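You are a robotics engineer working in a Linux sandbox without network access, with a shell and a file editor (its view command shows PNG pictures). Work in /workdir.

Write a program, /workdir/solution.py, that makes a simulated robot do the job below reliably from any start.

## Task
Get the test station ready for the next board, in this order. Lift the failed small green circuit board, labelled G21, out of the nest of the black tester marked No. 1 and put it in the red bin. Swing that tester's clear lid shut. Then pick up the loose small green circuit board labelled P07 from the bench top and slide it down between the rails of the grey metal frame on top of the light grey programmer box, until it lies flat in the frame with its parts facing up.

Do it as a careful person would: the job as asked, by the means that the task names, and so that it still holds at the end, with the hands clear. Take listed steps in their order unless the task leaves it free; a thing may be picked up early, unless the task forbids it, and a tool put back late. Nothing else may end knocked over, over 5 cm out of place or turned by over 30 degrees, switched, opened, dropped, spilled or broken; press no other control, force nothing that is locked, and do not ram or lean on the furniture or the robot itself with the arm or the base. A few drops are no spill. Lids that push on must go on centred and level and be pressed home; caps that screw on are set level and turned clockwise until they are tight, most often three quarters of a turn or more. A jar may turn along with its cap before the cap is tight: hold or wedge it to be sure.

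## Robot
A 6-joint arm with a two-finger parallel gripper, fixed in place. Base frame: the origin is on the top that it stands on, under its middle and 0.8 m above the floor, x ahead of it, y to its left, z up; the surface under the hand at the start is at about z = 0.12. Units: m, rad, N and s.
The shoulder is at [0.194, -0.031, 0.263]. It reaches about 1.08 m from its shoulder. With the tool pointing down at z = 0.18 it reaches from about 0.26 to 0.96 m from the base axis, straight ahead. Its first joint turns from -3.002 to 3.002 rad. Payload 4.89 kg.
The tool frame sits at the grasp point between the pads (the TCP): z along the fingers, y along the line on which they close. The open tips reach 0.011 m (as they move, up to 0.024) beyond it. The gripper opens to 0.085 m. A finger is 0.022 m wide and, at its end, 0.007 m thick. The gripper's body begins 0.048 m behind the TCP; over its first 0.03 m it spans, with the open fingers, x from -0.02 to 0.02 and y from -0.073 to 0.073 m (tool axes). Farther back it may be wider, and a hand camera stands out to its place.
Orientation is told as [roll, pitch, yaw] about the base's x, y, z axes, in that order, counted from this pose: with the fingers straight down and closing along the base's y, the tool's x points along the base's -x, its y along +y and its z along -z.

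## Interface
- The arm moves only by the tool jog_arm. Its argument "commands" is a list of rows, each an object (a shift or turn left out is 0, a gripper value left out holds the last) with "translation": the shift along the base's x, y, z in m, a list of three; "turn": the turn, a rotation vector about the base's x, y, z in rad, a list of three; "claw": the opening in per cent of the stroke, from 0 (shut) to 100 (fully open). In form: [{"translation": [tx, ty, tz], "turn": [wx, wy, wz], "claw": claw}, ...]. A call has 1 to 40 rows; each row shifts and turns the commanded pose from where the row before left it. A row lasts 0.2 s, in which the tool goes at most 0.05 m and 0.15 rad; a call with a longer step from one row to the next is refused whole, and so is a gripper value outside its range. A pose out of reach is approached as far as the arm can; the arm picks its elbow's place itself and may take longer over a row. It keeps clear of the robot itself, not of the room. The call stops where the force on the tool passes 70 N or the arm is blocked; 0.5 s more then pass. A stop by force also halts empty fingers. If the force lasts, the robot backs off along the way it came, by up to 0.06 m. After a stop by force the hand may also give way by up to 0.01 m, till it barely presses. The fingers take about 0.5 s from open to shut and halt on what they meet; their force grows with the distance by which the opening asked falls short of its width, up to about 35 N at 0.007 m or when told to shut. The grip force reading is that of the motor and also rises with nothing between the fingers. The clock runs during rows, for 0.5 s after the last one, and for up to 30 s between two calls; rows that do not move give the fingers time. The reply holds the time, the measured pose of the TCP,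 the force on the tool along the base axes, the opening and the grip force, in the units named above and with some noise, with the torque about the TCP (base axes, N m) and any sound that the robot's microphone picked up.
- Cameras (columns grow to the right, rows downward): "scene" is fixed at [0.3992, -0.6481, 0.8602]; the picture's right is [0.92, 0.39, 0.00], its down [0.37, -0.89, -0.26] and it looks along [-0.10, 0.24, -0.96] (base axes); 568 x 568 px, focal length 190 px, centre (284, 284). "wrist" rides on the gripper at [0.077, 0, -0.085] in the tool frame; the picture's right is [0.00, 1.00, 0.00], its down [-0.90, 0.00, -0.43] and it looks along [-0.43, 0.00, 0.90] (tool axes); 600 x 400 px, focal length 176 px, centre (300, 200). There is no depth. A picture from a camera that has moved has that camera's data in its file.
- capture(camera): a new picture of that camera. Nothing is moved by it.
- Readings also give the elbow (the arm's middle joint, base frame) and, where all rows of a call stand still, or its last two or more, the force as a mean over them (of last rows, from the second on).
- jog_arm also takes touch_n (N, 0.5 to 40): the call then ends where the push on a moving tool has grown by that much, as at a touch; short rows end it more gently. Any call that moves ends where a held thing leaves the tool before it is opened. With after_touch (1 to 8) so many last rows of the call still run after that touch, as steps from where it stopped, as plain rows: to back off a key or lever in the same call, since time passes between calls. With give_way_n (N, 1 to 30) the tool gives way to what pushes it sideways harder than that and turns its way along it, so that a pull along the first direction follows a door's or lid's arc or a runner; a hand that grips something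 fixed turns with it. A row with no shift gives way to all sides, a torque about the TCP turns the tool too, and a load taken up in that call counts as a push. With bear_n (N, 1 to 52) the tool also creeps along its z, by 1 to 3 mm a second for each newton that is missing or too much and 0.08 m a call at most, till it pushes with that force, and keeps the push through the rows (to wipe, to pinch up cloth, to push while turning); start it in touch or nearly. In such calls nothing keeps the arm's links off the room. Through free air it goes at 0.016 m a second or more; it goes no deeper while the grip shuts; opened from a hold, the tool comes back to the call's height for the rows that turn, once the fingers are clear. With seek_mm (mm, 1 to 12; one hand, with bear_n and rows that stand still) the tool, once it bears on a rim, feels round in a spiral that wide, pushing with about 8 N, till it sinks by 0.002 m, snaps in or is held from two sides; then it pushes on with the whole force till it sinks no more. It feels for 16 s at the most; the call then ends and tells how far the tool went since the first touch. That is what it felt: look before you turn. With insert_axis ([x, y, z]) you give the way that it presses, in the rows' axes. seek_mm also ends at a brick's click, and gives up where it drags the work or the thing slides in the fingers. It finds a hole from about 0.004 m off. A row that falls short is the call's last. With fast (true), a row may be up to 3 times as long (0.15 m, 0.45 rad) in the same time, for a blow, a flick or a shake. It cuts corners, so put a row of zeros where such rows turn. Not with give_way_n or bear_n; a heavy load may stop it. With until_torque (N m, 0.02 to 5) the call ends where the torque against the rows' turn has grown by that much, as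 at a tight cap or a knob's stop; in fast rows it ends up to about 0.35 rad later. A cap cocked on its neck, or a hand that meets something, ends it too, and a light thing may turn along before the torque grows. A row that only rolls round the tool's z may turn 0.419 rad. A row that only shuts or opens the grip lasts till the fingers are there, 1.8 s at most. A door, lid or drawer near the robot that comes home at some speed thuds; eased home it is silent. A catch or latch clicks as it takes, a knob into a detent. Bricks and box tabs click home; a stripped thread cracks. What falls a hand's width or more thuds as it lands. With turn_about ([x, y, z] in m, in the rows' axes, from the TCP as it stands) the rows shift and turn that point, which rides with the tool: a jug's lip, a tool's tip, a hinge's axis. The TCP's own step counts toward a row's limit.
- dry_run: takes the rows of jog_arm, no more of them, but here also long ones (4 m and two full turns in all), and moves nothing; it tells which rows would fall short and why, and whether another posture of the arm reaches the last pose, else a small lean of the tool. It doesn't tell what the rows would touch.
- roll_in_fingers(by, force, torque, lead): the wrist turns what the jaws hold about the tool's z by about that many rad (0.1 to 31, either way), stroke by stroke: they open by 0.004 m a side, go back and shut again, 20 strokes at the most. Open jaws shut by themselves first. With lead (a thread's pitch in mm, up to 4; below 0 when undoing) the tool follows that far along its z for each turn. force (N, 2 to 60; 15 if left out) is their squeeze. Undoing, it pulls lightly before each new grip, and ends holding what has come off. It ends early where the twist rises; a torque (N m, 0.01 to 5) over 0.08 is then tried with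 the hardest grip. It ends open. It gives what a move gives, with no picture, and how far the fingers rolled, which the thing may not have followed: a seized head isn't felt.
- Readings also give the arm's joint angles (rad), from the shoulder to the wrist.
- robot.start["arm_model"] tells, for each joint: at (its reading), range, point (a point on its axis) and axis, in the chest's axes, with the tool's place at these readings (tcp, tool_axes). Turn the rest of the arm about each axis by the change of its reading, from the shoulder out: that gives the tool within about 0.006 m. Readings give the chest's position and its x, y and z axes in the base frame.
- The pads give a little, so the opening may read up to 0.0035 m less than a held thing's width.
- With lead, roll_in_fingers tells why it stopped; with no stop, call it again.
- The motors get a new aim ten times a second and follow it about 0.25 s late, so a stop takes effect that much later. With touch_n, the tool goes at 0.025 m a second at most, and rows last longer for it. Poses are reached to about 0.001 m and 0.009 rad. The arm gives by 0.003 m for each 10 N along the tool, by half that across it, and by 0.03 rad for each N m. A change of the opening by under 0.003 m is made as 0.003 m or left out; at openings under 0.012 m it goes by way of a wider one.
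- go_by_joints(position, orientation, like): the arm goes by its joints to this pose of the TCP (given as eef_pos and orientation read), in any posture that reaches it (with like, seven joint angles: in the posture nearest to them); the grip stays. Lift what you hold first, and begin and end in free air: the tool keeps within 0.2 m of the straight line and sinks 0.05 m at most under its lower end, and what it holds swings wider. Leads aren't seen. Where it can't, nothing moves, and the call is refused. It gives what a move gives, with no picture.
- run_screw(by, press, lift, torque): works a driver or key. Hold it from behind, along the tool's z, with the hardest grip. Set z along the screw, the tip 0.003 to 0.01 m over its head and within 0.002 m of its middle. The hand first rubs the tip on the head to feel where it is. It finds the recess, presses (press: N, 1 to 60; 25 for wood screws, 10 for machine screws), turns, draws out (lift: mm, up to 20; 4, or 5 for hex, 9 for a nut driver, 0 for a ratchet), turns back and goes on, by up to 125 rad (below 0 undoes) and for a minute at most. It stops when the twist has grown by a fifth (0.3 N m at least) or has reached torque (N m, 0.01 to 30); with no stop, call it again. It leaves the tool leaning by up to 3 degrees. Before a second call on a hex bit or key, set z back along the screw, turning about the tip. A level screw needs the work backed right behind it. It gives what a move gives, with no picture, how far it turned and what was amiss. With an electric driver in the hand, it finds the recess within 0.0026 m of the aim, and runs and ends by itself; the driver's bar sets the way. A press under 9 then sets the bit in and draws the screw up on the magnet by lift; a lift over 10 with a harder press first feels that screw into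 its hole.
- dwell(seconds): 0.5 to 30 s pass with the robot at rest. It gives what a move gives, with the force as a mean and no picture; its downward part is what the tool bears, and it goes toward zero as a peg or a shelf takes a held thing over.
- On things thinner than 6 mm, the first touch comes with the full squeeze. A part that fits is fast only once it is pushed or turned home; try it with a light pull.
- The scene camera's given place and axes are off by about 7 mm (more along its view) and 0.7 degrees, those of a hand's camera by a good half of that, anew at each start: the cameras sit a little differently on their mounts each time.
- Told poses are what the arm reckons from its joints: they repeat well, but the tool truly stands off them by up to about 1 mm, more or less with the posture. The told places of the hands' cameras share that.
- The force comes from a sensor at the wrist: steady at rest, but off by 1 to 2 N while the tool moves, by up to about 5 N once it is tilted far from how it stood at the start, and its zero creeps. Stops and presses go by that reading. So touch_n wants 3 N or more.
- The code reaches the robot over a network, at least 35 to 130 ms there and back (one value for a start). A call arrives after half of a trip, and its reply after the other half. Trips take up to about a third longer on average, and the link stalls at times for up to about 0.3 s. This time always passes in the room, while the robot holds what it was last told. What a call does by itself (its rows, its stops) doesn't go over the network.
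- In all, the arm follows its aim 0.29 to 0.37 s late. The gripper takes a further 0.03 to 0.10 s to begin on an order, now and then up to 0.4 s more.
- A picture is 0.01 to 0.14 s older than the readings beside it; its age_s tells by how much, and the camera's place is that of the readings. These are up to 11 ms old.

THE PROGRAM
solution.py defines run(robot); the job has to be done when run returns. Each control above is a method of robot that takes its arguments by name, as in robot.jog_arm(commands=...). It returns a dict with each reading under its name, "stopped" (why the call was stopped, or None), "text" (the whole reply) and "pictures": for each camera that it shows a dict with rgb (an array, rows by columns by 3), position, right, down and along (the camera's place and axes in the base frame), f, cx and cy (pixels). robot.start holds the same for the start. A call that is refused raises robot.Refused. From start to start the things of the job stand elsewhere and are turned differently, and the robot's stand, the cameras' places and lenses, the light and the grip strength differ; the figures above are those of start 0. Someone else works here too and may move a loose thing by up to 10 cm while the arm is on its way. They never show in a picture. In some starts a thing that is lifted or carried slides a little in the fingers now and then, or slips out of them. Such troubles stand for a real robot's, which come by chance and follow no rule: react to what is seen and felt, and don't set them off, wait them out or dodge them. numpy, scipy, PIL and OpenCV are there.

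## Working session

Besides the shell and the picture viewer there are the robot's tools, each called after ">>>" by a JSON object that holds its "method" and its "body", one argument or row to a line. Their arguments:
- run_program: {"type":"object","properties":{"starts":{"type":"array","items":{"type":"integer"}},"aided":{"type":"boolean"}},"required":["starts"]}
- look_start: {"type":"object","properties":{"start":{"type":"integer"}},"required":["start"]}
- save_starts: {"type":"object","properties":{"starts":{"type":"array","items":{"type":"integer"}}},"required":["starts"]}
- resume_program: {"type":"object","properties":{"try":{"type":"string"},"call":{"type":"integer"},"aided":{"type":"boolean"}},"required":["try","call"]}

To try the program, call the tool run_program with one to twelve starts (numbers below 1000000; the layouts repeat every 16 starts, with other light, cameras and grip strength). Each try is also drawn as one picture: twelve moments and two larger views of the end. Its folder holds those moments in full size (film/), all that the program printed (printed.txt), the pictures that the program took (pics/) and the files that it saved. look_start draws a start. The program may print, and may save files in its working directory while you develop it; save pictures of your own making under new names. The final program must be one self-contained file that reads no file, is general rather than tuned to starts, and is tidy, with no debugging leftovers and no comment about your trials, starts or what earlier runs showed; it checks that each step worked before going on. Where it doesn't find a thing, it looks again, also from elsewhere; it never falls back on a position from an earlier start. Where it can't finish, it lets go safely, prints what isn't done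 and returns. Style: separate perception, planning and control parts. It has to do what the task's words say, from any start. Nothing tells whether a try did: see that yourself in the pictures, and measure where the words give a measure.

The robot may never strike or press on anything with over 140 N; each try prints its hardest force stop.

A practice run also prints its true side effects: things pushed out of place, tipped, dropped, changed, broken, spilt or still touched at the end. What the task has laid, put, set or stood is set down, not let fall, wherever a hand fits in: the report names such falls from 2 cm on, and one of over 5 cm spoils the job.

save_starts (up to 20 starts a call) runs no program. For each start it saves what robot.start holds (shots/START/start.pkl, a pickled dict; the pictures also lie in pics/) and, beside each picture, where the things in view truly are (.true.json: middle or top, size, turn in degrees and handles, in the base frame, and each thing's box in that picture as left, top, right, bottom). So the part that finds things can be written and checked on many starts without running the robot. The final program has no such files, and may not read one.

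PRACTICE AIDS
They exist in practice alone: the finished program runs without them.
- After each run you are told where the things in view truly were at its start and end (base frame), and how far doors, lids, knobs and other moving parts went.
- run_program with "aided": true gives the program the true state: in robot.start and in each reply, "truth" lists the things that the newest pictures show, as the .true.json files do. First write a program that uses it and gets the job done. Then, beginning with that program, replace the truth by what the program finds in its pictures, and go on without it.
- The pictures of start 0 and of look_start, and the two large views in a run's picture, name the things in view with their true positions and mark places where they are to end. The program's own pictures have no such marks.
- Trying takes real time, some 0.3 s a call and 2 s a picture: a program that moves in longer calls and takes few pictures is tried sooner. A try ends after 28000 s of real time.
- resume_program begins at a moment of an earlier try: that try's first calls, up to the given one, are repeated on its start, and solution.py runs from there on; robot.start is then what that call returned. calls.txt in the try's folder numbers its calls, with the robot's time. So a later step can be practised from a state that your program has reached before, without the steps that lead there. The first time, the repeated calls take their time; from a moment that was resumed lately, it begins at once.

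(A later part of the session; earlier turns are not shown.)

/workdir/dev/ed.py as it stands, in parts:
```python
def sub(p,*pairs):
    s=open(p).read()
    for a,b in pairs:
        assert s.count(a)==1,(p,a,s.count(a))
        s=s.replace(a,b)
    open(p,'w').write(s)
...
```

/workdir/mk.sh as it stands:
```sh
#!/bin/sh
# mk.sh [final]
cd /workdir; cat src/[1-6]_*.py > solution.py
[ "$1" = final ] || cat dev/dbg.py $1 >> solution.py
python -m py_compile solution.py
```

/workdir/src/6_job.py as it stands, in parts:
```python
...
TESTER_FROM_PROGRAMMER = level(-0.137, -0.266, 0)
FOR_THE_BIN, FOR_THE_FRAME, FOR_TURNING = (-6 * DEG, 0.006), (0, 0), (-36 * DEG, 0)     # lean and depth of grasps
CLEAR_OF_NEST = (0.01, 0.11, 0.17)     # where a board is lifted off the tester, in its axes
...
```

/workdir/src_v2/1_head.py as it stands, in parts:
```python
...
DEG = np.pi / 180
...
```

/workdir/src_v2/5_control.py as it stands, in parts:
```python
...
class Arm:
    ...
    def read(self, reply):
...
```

```bash
cd /workdir && cat src/3_perception.py; cat dev/dbg.py; cat dev/t2.py; cat dev/t3.py; cat dev/ed.py
```

```text
# ---------------------------------------------------------------------------------------------------------------------
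# Perception
# ---------------------------------------------------------------------------------------------------------------------

ON_A_TOP = np.array([0.02, 0.02, 1e-5, 1e-5, 1e-5, 0.2])      # how far a pose may be from its guess
NEARLY_LEVEL = np.array([0.02, 0.02, 0.02, 0.015, 0.015, 0.2])
IN_THE_FINGERS = np.array([0.0003, 0.01, 0.005, 0.15, 0.005, 0.003])
ANY_WAY = np.array([0.02, 0.02, 0.02, 0.3, 0.3, 0.3])
MOUNT_PLAY = np.array([0.004, 0.004, 0.007, 0.008, 0.008, 0.008])
MARK_NOISE = 0.3    # px
HAND_FROM_ROW = 218  # the fingers hide the wrist picture below this row


def told_mount(picture, tool):
    """The wrist camera's pose in the tool's axes, as the robot tells it."""
    axes = np.column_stack([picture["right"], picture["down"], picture["along"]])
    return tool.inverse() @ Pose(picture["position"], Rotation.from_matrix(axes).as_matrix())


class View:
    """A wrist picture, taken at a pose of the tool."""

    def __init__(self, picture, tool, mount):
        self.rgb = np.asarray(picture["rgb"], np.float32)
        self.red = self.rgb[..., 0].copy()
        f, cx, cy = picture["f"], picture["cx"] - 0.5, picture["cy"] - 0.5
        self.lens = np.array([[f, 0, cx], [0, f, cy], [0, 0, 1]])
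        self.tool, self.camera = tool, tool @ mount

    @cached_property
    def tones(self):
        """Red, green and blue as multiples of those of the hand, whose plain black is that of a board's back."""
        hand = np.median(self.rgb[-60:, self.rgb.shape[1] // 2 + np.arange(-40, 40)], axis=(0, 1))
        return cv2.split((cv2.GaussianBlur(self.rgb, (0, 0), 0.8) + 8) / (hand + 8))

    @cached_property
    def off_black(self):
        """How unlike that black each pixel is: bluish as the testers are, reddish, lighter or darker."""
        red, green, blue = self.tones
        unlike = [(cv2.GaussianBlur(np.log(blue / green), (0, 0), 1) - 0.01) / 0.06, (np.log(red / green) - 0.04) / 0.1,
                  red - 2.2, (1 - green) / 0.25]
        return 255 * np.minimum(np.maximum(unlike, 0).sum(axis=0), 1)

    @cached_property
    def off_green(self):
        red, green, blue = self.tones
        return np.float32(255) * (green < 1.04 * np.maximum(red, blue))

    def project(self, points, camera=None):
        rays = (camera or self.camera).local(points) @ self.lens.T
        return rays[..., :2] / np.maximum(rays[..., 2:], 0.01)

    def on_plane(self, pixel, z):
        ray = self.camera.R @ np.linalg.solve(self.lens, [*pixel, 1])
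        return self.camera.p + ray * (z - self.camera.p[2]) / ray[2]

    def shows(self, point):
        u, v = self.project(point)
        return 5 < u < self.rgb.shape[1] - 5 and 5 < v < 0.75 * self.rgb.shape[0]

    def pixel_size(self, point):
        return max(self.camera.local(point)[2], 0.05) / self.lens[0, 0]

    def rectify(self, plane, xs, ys, layer="rgb"):
        """The picture on the grid xs by ys (evenly spaced) of a pose's x-y plane."""
        seen = self.camera.inverse() @ plane
        grid = np.column_stack([seen.R[:, 0] * (xs[1] - xs[0]), seen.R[:, 1] * (ys[1] - ys[0]),
                                seen.apply((xs[0], ys[0], 0))])
        return cv2.warpPerspective(getattr(self, layer), self.lens @ grid, (len(xs), len(ys)), borderValue=GREY,
                                   flags=cv2.INTER_LINEAR | cv2.WARP_INVERSE_MAP)


def centred_grid(size, step, extra=0):
    half = int(size / step / 2) + extra
    return np.arange(-half, half + 1) * step


class Patch:
    """A part of a drawing, painted as sharp as a camera with the given pixel size would show it."""

    def __init__(self, drawing, x, y, z, width, length, step, pixel):
        self.middle, self.size, self.step = np.array([x, y, z]) * MM, (width * MM, length * MM), step
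        xs, ys = (centred_grid(size, step) / MM for size in self.size)
        self.layer = drawing.layer
        self.picture = drawing.paint(*np.meshgrid(x + xs, y + ys), 0.7 * pixel / MM)

    def likeness(self, view, pose, radius):
        """How well the patch matches, for each shift within a radius of where the pose puts it."""
        extra = int(radius / self.step) + 1
        xs, ys = (centred_grid(size, self.step, extra) for size in self.size)
        seen = view.rectify(pose @ Pose(self.middle), xs, ys, self.layer)
        return cv2.matchTemplate(seen, self.picture, cv2.TM_CCOEFF_NORMED)


def peak(likeness, step):
    """The top of a map of likeness and the shift to it from the map's middle; 0 if it lies on the rim."""
    row, column = np.unravel_index(likeness.argmax(), likeness.shape)
    middle = len(likeness) // 2
    if not (0 < row < 2 * middle and 0 < column < 2 * middle):
        return 0.0, np.zeros(3)
    across, along = likeness[row, column - 1:column + 2], likeness[row - 1:row + 2, column]
    fine = [(a - c) / min(2 * (a - 2 * b + c), -1e-9) for a, b, c in (across, along)]
    return float(likeness[row, column]), np.array([column + fine[0] - middle, row + fine[1] - middle, 0]) * step


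def best_match(view, patches, guesses, radius):
    """The likeness and the pose, within a radius of one of the guesses, at which the patches together match best."""
    found = []
    for guess in guesses:
        likeness, shift = peak(np.mean([patch.likeness(view, guess, radius) for patch in patches], axis=0),
                               patches[0].step)
        found.append((likeness, guess @ Pose(shift)))
    return max(found, key=lambda item: item[0])


def turned(pose, span, step):
    return [pose @ level(0, 0, 0, yaw) for yaw in centred_grid(2.001 * span, step)]


def search(view, drawing, guess, radius, span=np.pi, step=6 * DEG):
    """The likeness and pose of a drawing's best match in the plane of the guess, within a radius and a span of yaw."""
    x0, x1, y0, y1 = drawing.extent
    pixel = view.pixel_size(guess.apply((0, 0, drawing.height * MM)))
    whole = Patch(drawing, (x0 + x1) / 2, (y0 + y1) / 2, drawing.height, x1 - x0, y1 - y0, pixel, 1.5 * pixel)
    return best_match(view, [whole], turned(guess, span, step), radius)


@dataclass
class Sighting:
    """A thing's pose, with the marks (own axes) that were found and their pixels."""
    pose: Pose
    view: View
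    points: np.ndarray
    pixels: np.ndarray

    def misses(self, pose, camera=None):
        return (self.view.project(pose.apply(self.points), camera) - self.pixels) / MARK_NOISE


def robust_fit(misses, spread):
    """The step that best explains the misses, each of its parts being about as large as its spread at most."""
    fit = least_squares(lambda x: np.concatenate([misses(x * spread).ravel(), 0.3 * x]), np.zeros(len(spread)),
                        loss="cauchy", f_scale=1.5)
    return fit.x * spread


def sight(view, drawing, pose, spread, radii=(0.005, 0.002), least=5):
    """Refine a pose on the drawing's marks; None if too few of them agree."""
    guess = pose
    for radius in radii:
        points, pixels = [], []
        for mark in drawing.marks:
            place = pose.apply(np.array(mark[:3]) * MM)
            if view.shows(place):
                pixel = view.pixel_size(place)
                patch = Patch(drawing, *mark, pixel / 3, pixel)
                likeness, shift = peak(patch.likeness(view, pose, radius), patch.step)
                if likeness > 0.45:
                    points.append(patch.middle)
                    pixels.append(view.project(place + pose.R @ shift))
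        if len(points) < least:
            return None
        seen = Sighting(pose, view, np.array(points), np.array(pixels))
        pose = guess.nudged(robust_fit(lambda step: seen.misses(guess.nudged(step)), spread))
    agree = np.linalg.norm(seen.misses(pose), axis=1) < 3
    return Sighting(pose, view, seen.points[agree], seen.pixels[agree]) if agree.sum() >= least else None


def sight_programmer(view, guess):
    """Sight the programmer through a camera that is not yet calibrated, and so may be off in height."""
    pixel = view.pixel_size(guess.apply(SEAT.p))
    screws = [Patch(PROGRAMMER, *mark, pixel, 1.5 * pixel) for mark in PROGRAMMER.marks]
    guesses = [pose.raised(height) for pose in turned(guess, 6 * DEG, 2 * DEG) for height in centred_grid(0.05, 0.006)]
    _, pose = best_match(view, screws, guesses, 0.03)
    return sight(view, PROGRAMMER, pose, NEARLY_LEVEL, least=9)


def calibrate(sightings, mount, guess):
    """The camera's true mount and the pose of a standing thing, from sightings of it at different tool poses."""
    def misses(step):
        return np.concatenate([s.misses(guess.nudged(step[6:]), s.view.camera.nudged(step[:6])) for s in sightings])

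    step = robust_fit(misses, np.concatenate([MOUNT_PLAY, ON_A_TOP]))
    if np.median(abs(misses(step))) > 1.5:
        raise Trouble("the views of the programmer do not agree")
    return mount.nudged(step[:6]), guess.nudged(step[6:])


def plan_view(view, layer, height_at, xs, ys):
    """The picture as if taken from straight above, given the heights of the tops."""
    points = np.dstack(np.meshgrid(xs, ys))
    pixels = view.project(np.dstack([points, height_at(points) + 0.005])).astype(np.float32)
    return cv2.remap(getattr(view, layer), pixels, None, cv2.INTER_LINEAR, borderValue=GREY)


def spot(view, drawing, height_at, least):
    """Rough poses at which a small thing may lie on the tops below the camera, the likeliest first."""
    step = 3 * MM
    xs, ys = view.camera.p[:2, None] + centred_grid(0.66, step / 2)
    plan = cv2.pyrDown(plan_view(view, drawing.layer, height_at, xs, ys))
    x0, x1, y0, y1 = drawing.extent
    grid = centred_grid(np.hypot(x1 - x0, y1 - y0), step / MM)
    yaws, maps = np.arange(0, 360, 9) * DEG, []
    for yaw in yaws:
        x, y = np.moveaxis(np.dstack(np.meshgrid(grid, grid)) @ turn("z", yaw)[:2, :2], 2, 0)
        inside = ((x0 < x) & (x < x1) & (y0 < y) & (y < y1)).astype(np.uint8)
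        maps.append(cv2.matchTemplate(plan, drawing.paint(x, y, step / MM), cv2.TM_CCOEFF_NORMED, mask=inside))
    maps = np.nan_to_num(maps, posinf=0)
    best = maps.max(axis=0)
    peaks = np.argwhere((best > least) & (best == cv2.dilate(best, np.ones((15, 15)))))
    poses = []
    for row, column in sorted(peaks, key=lambda cell: -best[tuple(cell)])[:6]:
        x, y = xs[2 * column + len(grid) - 1], ys[2 * row + len(grid) - 1]
        poses.append(level(x, y, height_at((x, y)), yaws[maps[:, row, column].argmax()]))
    return poses


def spot_boards(view, height_at):
    yield from (Board(pose) for pose in spot(view, BOARD, height_at, 0.4))
    yield from (Board(pose, False) for pose in spot(view, BACK_ON_LIGHT, height_at, 0.75))
    yield from (Board(pose, False) for pose in spot(view, BACK_ON_BLACK, height_at, 0.6) if pose.p[2] > 0.1)


def sight_back(view, guess, settled):
    """The face-down board near a guess, or None. On black ground its green edges have to show."""
    def fit(drawing):
        _, rough = search(view, drawing, guess.pose, 0.025, step=9 * DEG)
        return search(view, drawing, settled(guess.at(rough)).pose, 0.025, span=12 * DEG, step=2 * DEG)

    likeness, pose = fit(BACK_ON_LIGHT)
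    if likeness > 0.82:
        return guess.at(pose)
    likeness, pose = fit(BACK_ON_BLACK)
    back, xs, ys = pose.raised(BACK_ON_BLACK.height * MM), centred_grid(0.066, MM), centred_grid(0.094, MM)
    green, black = (np.mean(view.rectify(back, xs, ys, layer) < 128) for layer in ("off_green", "off_black"))
    return guess.at(pose) if likeness > 0.74 and 0.015 < green < 0.35 and black > 0.45 else None


def sight_board(view, guess, settled):
    """The board that lies near a guess, or None. Settled tells how a board would come to rest at a place.

    Only from close by, and with its parts up, can it be seen whether a board lies otherwise."""
    def match(pose):
        return search(view, BOARD, pose, 0.025, span=15 * DEG, step=3 * DEG)

    if not guess.face_up:
        return sight_back(view, guess, settled)
    as_guessed = match(guess.pose)
    at_rest = match(settled(guess.at(as_guessed[1])).pose)
    likeness, pose = max(as_guessed, at_rest, key=lambda item: item[0])
    if likeness < 0.35:
        return None
    resting = sight(view, BOARD, at_rest[1], ON_A_TOP)
    free = sight(view, BOARD, pose, ANY_WAY, radii=(0.007, 0.004, 0.002))
    close = view.camera.local(pose.p)[2] < 0.2
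    otherwise = free and (not resting or (close and not free.pose.near(resting.pose, 0.0025, 12 * DEG)))
    seen = free if otherwise else resting
    return Board(seen.pose) if seen and search(view, BOARD, seen.pose, 0.002, span=0)[0] > 0.42 else None


def sight_held_board(view, guess):
    """The pose of the board in the fingers, where it may have slid or swung from the guess; None if it is not seen."""
    swings = [guess @ Pose(R=turn("x", angle * DEG)) for angle in (0, -12, 12, -24, 24, -36, 36)]
    found = sorted((search(view, BOARD, pose, 0.025, span=0) for pose in swings), key=lambda item: -item[0])
    for _, pose in found[:3]:
        pose = pose.shifted(-pose.R[:, 0] * guess.local(pose.p)[0])
        seen = sight(view, BOARD, pose, IN_THE_FINGERS, radii=(0.006, 0.004, 0.002))
        if seen:
            return seen.pose
    return None


def read_label(view, board, names):
    """The one of the names that a board's label looks most like; None if it cannot be read."""
    x, y, z, width, length = np.array(BOARD_LABEL) * MM
    step = 0.2 * MM
    seen = view.rectify(board @ Pose((x, y, z)), centred_grid(width, step, 4), -centred_grid(length, step, 4))
    blur = 0.6 * view.pixel_size(board.p) / step

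    def likeness(name):
        ink = cv2.putText(np.zeros((120, 260), np.uint8), name, (10, 100), cv2.FONT_HERSHEY_SIMPLEX, 3.5, 255, 14)
        left, top, w, h = cv2.boundingRect(ink)
        ink = cv2.resize(ink[top:top + h, left:left + w], (int(width / step), int(length / step)))
        ink = cv2.GaussianBlur(ink.astype(np.float32), (0, 0), blur, borderType=cv2.BORDER_CONSTANT)
        return cv2.matchTemplate(seen.mean(axis=2), -ink, cv2.TM_CCOEFF_NORMED).max()

    best, name = max((likeness(name), name) for name in names)
    return name if best > 0.5 else None


def bin_faces():
    w, n, h = BIN_HALF_WIDTH, BIN_HALF_LENGTH, BIN_HEIGHT
    foot = np.array([(-w, -n, 0), (w, -n, 0), (w, n, 0), (-w, n, 0)]) * (0.94, 0.97, 1)
    rim = np.array([(-w, -n, h), (w, -n, h), (w, n, h), (-w, n, h)])
    front = foot[:2] + (rim[:2] - foot[:2]) * BIN_FRONT / h
    return np.array([foot, [foot[0], foot[1], front[1], front[0]],
                     *[[foot[i], foot[j], rim[j], rim[i]] for i, j in ((1, 2), (2, 3), (3, 0))]])


def find_bin(view, rows=HAND_FROM_ROW, known=None):
    """The pose at which the bin's outline best covers the largest red patch above a row of the picture.

    A known pose is kept unless another one fits clearly better. None if there is neither."""
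    red, green, blue = cv2.split(view.rgb[:rows])
    mask = ((red > 1.3 * np.maximum(green, blue) + 12) & (green < 1.25 * blue + 10)).astype(np.uint8)
    contours, _ = cv2.findContours(cv2.morphologyEx(mask, cv2.MORPH_OPEN, np.ones((3, 3))), cv2.RETR_EXTERNAL,
                                   cv2.CHAIN_APPROX_NONE)
    patch = max(contours, key=cv2.contourArea, default=None)
    if patch is None or cv2.contourArea(patch) < 1500:
        return known
    mask = cv2.drawContours(np.zeros_like(mask), [patch], 0, 255, cv2.FILLED)
    faces = bin_faces()

    def mismatch(x):
        drawn = np.zeros_like(mask)
        for face in view.project(level(x[0], x[1], 0, x[2]).apply(faces)):
            cv2.fillConvexPoly(drawn, np.round(16 * face).astype(np.int32), 255, cv2.LINE_8, 4)
        return cv2.countNonZero(drawn ^ mask) / cv2.countNonZero(mask)

    def improve(x, size):
        simplex = np.vstack([x, x + np.diag([size, size, 10 * size])])
        return minimize(mismatch, x, method="Nelder-Mead", options=dict(initial_simplex=simplex, xatol=size / 20))

    middle = view.on_plane(np.argwhere(mask).mean(axis=0)[::-1], 0.7 * BIN_HEIGHT)
    fits = [improve(np.array([middle[0], middle[1], yaw]), 0.03) for yaw in np.arange(8) * np.pi / 4]
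    best = improve(min(fits, key=lambda fit: fit.fun).x, 0.004)
    if best.fun > 0.12 or (known and mismatch([*known.p[:2], known.yaw]) < best.fun + 0.06):
        return known
    return level(best.x[0], best.x[1], 0, best.x[2])




# ==== development wrapper ====
import functools as _ft, time as _time, sys as _sys
_LOG = []; _PICS = {}; _JOB = []
import pickle as _pk
def _sp(v):
    if isinstance(v, Pose): return '<%.4f %.4f %.4f yaw %.1f tilt %.1f>' % (*v.p, v.yaw / DEG, v.tilt / DEG)
    if isinstance(v, Sighting): return 'S%d%s' % (len(v.points), _sp(v.pose))
    if isinstance(v, View): return 'view'
    if isinstance(v, Board): return ('F' if v.face_up else 'B') + _sp(v.pose)
    if isinstance(v, np.ndarray): return np.array2string(v, precision=4, suppress_small=True) if v.size < 10 else 'arr'
    if isinstance(v, (float, np.floating)): return '%.4f' % v
    if isinstance(v, (list, tuple)): return '[' + ', '.join(_sp(x) for x in v[-2:]) + ']' + (str(len(v)) if len(v) > 2 else '')
    return str(v)[:40] if not callable(v) and not isinstance(v, (Job, Arm, Scene, Drawing)) else '.'
def _trace(owner, name):
    f = owner[name] if isinstance(owner, dict) else getattr(owner, name)
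    @_ft.wraps(f)
    def g(*a, **k):
        try: r = f(*a, **k)
        except Trouble as e:
            _LOG.append(f'{name} RAISED {e}'); raise
        _LOG.append(f'{name}({", ".join(_sp(x) for x in a if _sp(x) not in (".", "view"))}) -> {_sp(r)}'); return r
    if isinstance(owner, dict): owner[name] = g
    else: setattr(owner, name, g)
for _n in ('calibrate', 'sight_programmer', 'sight_board', 'sight_held_board', 'find_bin', 'read_label'): _trace(globals(), _n)
for _n in ('find_tester', 'pick', 'put_in_bin', 'put_in_frame', 'take_handle', 'swing_and_latch', 'seated', 'find_board', 'slide', 'turn_over'): _trace(Job, _n)
_trace(Arm, 'feel')
class _Spy:
    def __init__(s, r): s._r = r; s.start = r.start; s.Refused = r.Refused; s.n = 0; s.pics = 0; s.last = r.start
    def __getattr__(s, name):
        f = getattr(s._r, name)
        def g(**k):
            rep = f(**k); s.n += 1
            if name == 'capture': _PICS[s.n] = dict(rep['pictures'][k['camera']], eef=s.last['eef_pos'], ori=s.last['orientation'], truth=rep.get('truth'))
            if 'eef_pos' in rep: s.last = rep
            if name == 'dry_run':
                if 'would fall short' in rep['text']: _LOG.append(f'  #{s.n} dry n={len(k["commands"])} ' + rep['text'].replace('\n', ' ')[:110])
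            elif name == 'capture':
                s.pics += 1
                _LOG.append(f'  #{s.n} pic ' + ' '.join('%s %s %s %s' % (t['name'][:1], t['centre'], t.get('yaw'), t.get('tilt') or '') for t in rep.get('truth') or [] if t['name'] in ('circuit board', 'reject bin') and t['centre'][2] < 0.41))
            else:
                _LOG.append(f'  #{s.n} t={rep["time"]:.1f} n={len(k.get("commands", []))} {rep["eef_pos"]} {[round(x / DEG) for x in rep["orientation"]]} F{rep["force"]} op {rep["opening"]} ' + (rep['stopped'] or '')[:150] + ' '.join(l for l in rep['text'].split('\n') if 'heard' in l))
            return rep
        return g
_init = Job.__init__
def _keep(s, r): _JOB.append(s); _init(s, r)
Job.__init__ = _keep
_run, _print = run, print
def print(*a):
    _LOG.append('PRINT ' + ' '.join(map(str, a))); _print(*a)
def run(robot):
    try: _run(_Spy(robot))
    finally:
        open('log.txt', 'w').write('\n'.join(_LOG) + '\n')
        if not _JOB: return
        j = _JOB[0]; pr = lambda P: P and (P.p, P.R)
        for p in _PICS.values(): p.pop('rgb')
        _pk.dump(dict(pics=_PICS, mount=pr(j.mount), programmer=pr(j.scene.programmer), tester=pr(j.scene.tester), bin=pr(j.scene.bin)), open('data.pkl', 'wb'))
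import glob,re,numpy as np
pat=r'<(\S+) (\S+) (\S+) yaw (\S+) tilt (\S+)>'
for f in sorted(glob.glob('/workdir/runs/*/log.txt')):
    L=open(f).read().split('\n'); op=None; out=[]; held=False
    for i,l in enumerate(L):
        m=re.match(r'  #(\d+) t=(\S+) .* op (\S+)',l)
        if m:
            o=float(m[3])
            if held and op and 0.0005<abs(o-op)<0.004: out.append(f'#{m[1]}op{(o-op)*1000:+.1f}')
            op=o; n=m[1]
        if l.startswith('pick(') and 'True' in l: held=True
        if 'slipped' in l and l.startswith('PRINT'): out.append('SLIP' if not any(x.startswith('DROP') for x in L[i-5:i]) else ''); held=False
        if l.startswith('put_in'): held=False
        m=re.match(r'sight_held_board\('+pat+r'\) -> (.*)',l)
        if m:
            a=np.array(m.groups()[:5],float); k=re.match(pat,m[6])
            if not k: out.append(f'#{n} unseen'); continue
            b=np.array(k.groups(),float); d=b-a
            if np.linalg.norm(d[:3])>0.0018 or abs(d[4])>2.5: out.append(f'#{n} xy{np.hypot(*d[:2])*1000:.0f} z{d[2]*1000:+.0f} t{d[4]:+.0f}')
    if any(out): print(f.split('/')[-2],' | '.join(o for o in out if o))
exec(open('/workdir/dev/lib.py').read())
import os
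runs=[os.path.basename(d) for d in sorted(glob.glob('/workdir/runs/029_*'))]+['026_start43','026_start49','026_start55','020_start27','020_start31']
for best in (-12,-6,0):
    print('lean',best)
    row=[]
    for d in runs:
        sc=Run(d).scene; b=Board(sc.tester@NEST); t=time.time()
        g=next(plan_grasps(sc,b,best*DEG,0.006)); dt=time.time()-t
        tips=g.apply((0,0,tip_reach(BOARD_WIDTH)))
        held=(g.raised(-0.0026)).inverse()@Pose((tips[0],0,0))
        ps=list(islice(plan_bin_poses(sc,held),25))
        p=ps[0]; c=(p@held)
        row.append(f'{len(ps)}:{(c.p[2]-BIN_FLOOR)*1000:.0f}mm/{c.tilt/DEG:.0f}')
        if d==runs[0]: print(tips, 180-g.tilt/DEG, round(dt,2))
    print(' '.join(row))
def sub(p,*pairs):
    s=open(p).read()
    for a,b in pairs:
        assert s.count(a)==1,(p,a,s.count(a))
        s=s.replace(a,b)
    open(p,'w').write(s)
def between(p,a,b,new):
    s=open(p).read(); i=s.index(a); j=s.index(b,i) if b else len(s)
    open(p,'w').write(s[:i]+new+s[j:])
H,M,P,PL,C,J=['/workdir/src/'+f for f in '1_head.py 2_models.py 3_perception.py 4_planning.py 5_control.py 6_job.py'.split()]
```

```bash
cd /workdir && python - <<'E'
exec(open('dev/ed.py').read())
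sub(J,("FOR_THE_BIN, FOR_THE_FRAME, FOR_TURNING = (-6 * DEG, 0.006), (0, 0), (-36 * DEG, 0)     # lean and depth of grasps",
"FOR_THE_BIN, FOR_THE_FRAME, FOR_TURNING = (0, 0.006), (0, 0), (-36 * DEG, 0)    # lean and depth of grasps"))
E
./mk.sh
```

```text
(no output)
```

>>> {"method": "run_program", "body": {
  "starts": [62,72,73,74]
}}

```text
start 62: the program ran to its end; ended at 155 s after 114 calls; force stops 0; side effects: none; picture: runs/040_start62/film.png
truly, at the start (base frame, m): circuit board middle [0.114, -0.728, 0.147], turned 180.0 degrees; reject bin middle [0.477, 0.068, 0.063], turned 118.0 degrees; far tester lid middle [0.3, -0.727, 0.202], turned to 128.0 degrees (shut 0.0, open 128.0); circuit board middle [0.37, -0.206, 0.005], turned 180.0 degrees; programmer nest top [0.251, -0.462, 0.204], turned -90.0 degrees
truly, at the end (base frame, m): circuit board middle [0.488, 0.049, 0.009], turned 31.0 degrees; reject bin middle [0.477, 0.068, 0.063], turned 118.0 degrees; far tester lid middle [0.134, -0.727, 0.169], turned to -0.0 degrees (shut 0.0, open 128.0); circuit board middle [0.251, -0.462, 0.209], turned -89.0 degrees; programmer nest top [0.251, -0.462, 0.204], turned -90.0 degrees; far tester probe nest middle [0.125, -0.716, 0.129], slid to -0.0 (shut 0.0, open 0.004); thing middle [0.43, -0.322, 0.028], turned 180.0 degrees; tray clamp pad middle [0.232, -0.901, 0.439], slid to -0.0 (shut 0.0, open 0.02)
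truly, parts that move: far tester lid turns from 0 (shut) to 128 (open) degrees: 128 at the start, -0 to 128 on the way, -0 at the end; tray clamp pad slides from 0 (shut) to 20 (open) mm: -0 at the start, -0 to -0 on the way, -0 at the end; far tester probe nest slides from 0 (shut) to 4 (open) mm: -0 at the start, -0 to -0 on the way, -0 at the end; programmer power switch turns from 0 (shut) to 90 (open) degrees: 90 at the start, 90 to 90 on the way, 90 at the end; far tester power switch turns from 0 (shut) to 90 (open) degrees: 90 at the start, 90 to 90 on the way, 90 at the end; near tester lid turns from 0 (shut) to 128 (open) degrees: 128 at the start, 128 to 128 on the way, 128 at the end; near tester probe nest slides from 0 (shut) to 4 (open) mm: -0 at the start, -0 to -0 on the way, -0 at the end; far tester start button slides from 0 (shut) to 4 (open) mm: -0 at the start, -0 to -0 on the way, -0 at the end
G21: the board slipped out of the fingers
P07: board P07 is not where it was seen
The job is done.

start 72: the program ran to its end; ended at 278 s after 258 calls; force stops 0; side effects: board p was dropped, not set down; picture: runs/040_start72/film.png
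truly, at the start (base frame, m): circuit board middle [0.114, -0.728, 0.147], turned 180.0 degrees; reject bin middle [0.296, 0.084, 0.063], turned -179.0 degrees; far tester lid middle [0.3, -0.727, 0.202], turned to 128.0 degrees (shut 0.0, open 128.0); circuit board middle [0.366, -0.185, 0.005], turned 46.0 degrees; programmer nest top [0.251, -0.462, 0.204], turned -90.0 degrees; turner head middle [-0.275, -0.566, 0.154], turned to 0.0 degrees (shut 0.0, open 180.0); far tester start button middle [-0.088, -0.772, 0.131], slid to -0.0 (shut 0.0, open 0.004); turner jaw middle [-0.292, -0.517, 0.155], slid to -0.0 (shut 0.0, open 0.009); far tester reset button middle [-0.088, -0.818, 0.131], slid to -0.0 (shut 0.0, open 0.004); far tester power switch middle [-0.024, -0.763, 0.136], turned to 90.0 degrees (shut 0.0, open 90.0)
truly, at the end (base frame, m): circuit board middle [0.279, 0.106, 0.009], turned -94.0 degrees; reject bin middle [0.296, 0.084, 0.063], turned -179.0 degrees; far tester lid middle [0.133, -0.727, 0.169], turned to -0.0 degrees (shut 0.0, open 128.0); circuit board middle [0.251, -0.461, 0.209], turned -89.0 degrees; programmer nest top [0.251, -0.462, 0.204], turned -90.0 degrees; far tester probe nest middle [0.125, -0.716, 0.129], slid to -0.0 (shut 0.0, open 0.004); tray clamp pad middle [0.232, -0.901, 0.439], slid to -0.0 (shut 0.0, open 0.02)
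truly, parts that move: far tester lid turns from 0 (shut) to 128 (open) degrees: 128 at the start, -0 to 128 on the way, -0 at the end; turner head turns from 0 (shut) to 180 (open) degrees: 0 at the start, 0 to 0 on the way, 0 at the end; far tester start button slides from 0 (shut) to 4 (open) mm: -0 at the start, -0 to -0 on the way, -0 at the end; turner jaw slides from 0 (shut) to 9 (open) mm: -0 at the start, -0 to -0 on the way, -0 at the end; far tester reset button slides from 0 (shut) to 4 (open) mm: -0 at the start, -0 to -0 on the way, -0 at the end; far tester power switch turns from 0 (shut) to 90 (open) degrees: 90 at the start, 90 to 90 on the way, 90 at the end; far tester probe nest slides from 0 (shut) to 4 (open) mm: -0 at the start, -0 to 0.4 on the way, -0 at the end; tray clamp pad slides from 0 (shut) to 20 (open) mm: -0 at the start, -0 to -0 on the way, -0 at the end
G21: the board slipped out of the fingers
P07: the board slipped out of the fingers
P07: the board slipped out of the fingers
P07: the board slipped out of the fingers
P07: the board slipped out of the fingers
P07: the board slipped out of the fingers
The job is done.

start 73: the program ran to its end; ended at 140 s after 95 calls; force stops 0; side effects: none; picture: runs/040_start73/film.png
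truly, at the start (base frame, m): circuit board middle [0.164, -0.728, 0.147], turned 180.0 degrees; reject bin middle [0.56, -0.029, 0.063], turned 89.0 degrees; far tester lid middle [0.35, -0.727, 0.202], turned to 128.0 degrees (shut 0.0, open 128.0); circuit board middle [0.432, -0.198, 0.005], turned 35.0 degrees; programmer nest top [0.301, -0.462, 0.204], turned -90.0 degrees; programmer power switch middle [0.285, -0.266, 0.103], turned to 90.0 degrees (shut 0.0, open 90.0)
truly, at the end (base frame, m): reject bin middle [0.56, -0.029, 0.063], turned 89.0 degrees; far tester lid middle [0.184, -0.727, 0.169], turned to -0.0 degrees (shut 0.0, open 128.0); circuit board middle [0.301, -0.462, 0.209], turned -90.0 degrees; programmer nest top [0.301, -0.462, 0.204], turned -90.0 degrees; far tester probe nest middle [0.175, -0.716, 0.129], slid to -0.0 (shut 0.0, open 0.004); thing middle [0.48, -0.322, 0.028], turned 180.0 degrees; tray clamp pad middle [0.282, -0.901, 0.439], slid to -0.0 (shut 0.0, open 0.02)
truly, parts that move: far tester lid turns from 0 (shut) to 128 (open) degrees: 128 at the start, -0 to 128 on the way, -0 at the end; programmer power switch turns from 0 (shut) to 90 (open) degrees: 90 at the start, 90 to 90 on the way, 90 at the end; far tester probe nest slides from 0 (shut) to 4 (open) mm: -0 at the start, -0 to -0 on the way, -0 at the end; tray clamp pad slides from 0 (shut) to 20 (open) mm: -0 at the start, -0 to -0 on the way, -0 at the end; far tester power switch turns from 0 (shut) to 90 (open) degrees: 90 at the start, 90 to 90 on the way, 90 at the end; near tester lid turns from 0 (shut) to 128 (open) degrees: 128 at the start, 128 to 128 on the way, 128 at the end; far tester start button slides from 0 (shut) to 4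 (open) mm: -0 at the start, -0 to -0 on the way, -0 at the end; far tester reset button slides from 0 (shut) to 4 (open) mm: -0 at the start, -0 to -0 on the way, -0 at the end
The job is done.

start 74: the program ran to its end; ended at 142 s after 95 calls; force stops 0; side effects: none; picture: runs/040_start74/film.png
truly, at the start (base frame, m): circuit board middle [0.164, -0.728, 0.147], turned 180.0 degrees; reject bin middle [0.451, 0.055, 0.063], turned -92.0 degrees; far tester lid middle [0.35, -0.727, 0.202], turned to 128.0 degrees (shut 0.0, open 128.0); circuit board middle [0.44, -0.155, 0.005], turned 3.0 degrees; programmer nest top [0.301, -0.462, 0.204], turned -90.0 degrees; programmer power switch middle [0.285, -0.266, 0.103], turned to 90.0 degrees (shut 0.0, open 90.0)
truly, at the end (base frame, m): circuit board middle [0.452, 0.071, 0.009], turned 178.0 degrees; reject bin middle [0.451, 0.055, 0.063], turned -92.0 degrees; far tester lid middle [0.184, -0.727, 0.169], turned to -0.0 degrees (shut 0.0, open 128.0); circuit board middle [0.301, -0.462, 0.209], turned -90.0 degrees; programmer nest top [0.301, -0.462, 0.204], turned -90.0 degrees; far tester probe nest middle [0.175, -0.716, 0.129], slid to -0.0 (shut 0.0, open 0.004); thing middle [0.48, -0.322, 0.028], turned 180.0 degrees; tray clamp pad middle [0.282, -0.901, 0.439], slid to -0.0 (shut 0.0, open 0.02)
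truly, parts that move: far tester lid turns from 0 (shut) to 128 (open) degrees: 128 at the start, -0 to 128 on the way, -0 at the end; programmer power switch turns from 0 (shut) to 90 (open) degrees: 90 at the start, 90 to 90 on the way, 90 at the end; far tester probe nest slides from 0 (shut) to 4 (open) mm: -0 at the start, -0 to -0 on the way, -0 at the end; tray clamp pad slides from 0 (shut) to 20 (open) mm: -0 at the start, -0 to -0 on the way, -0 at the end; far tester power switch turns from 0 (shut) to 90 (open) degrees: 90 at the start, 90 to 90 on the way, 90 at the end; near tester lid turns from 0 (shut) to 128 (open) degrees: 128 at the start, 128 to 128 on the way, 128 at the end; near tester probe nest slides from 0 (shut) to 4 (open) mm: -0 at the start, -0 to -0 on the way, -0 at the end; far tester start button slides from 0 (shut) to 4 (open) mm: -0 at the start, -0 to -0 on the way, -0 at the end
The job is done.
```

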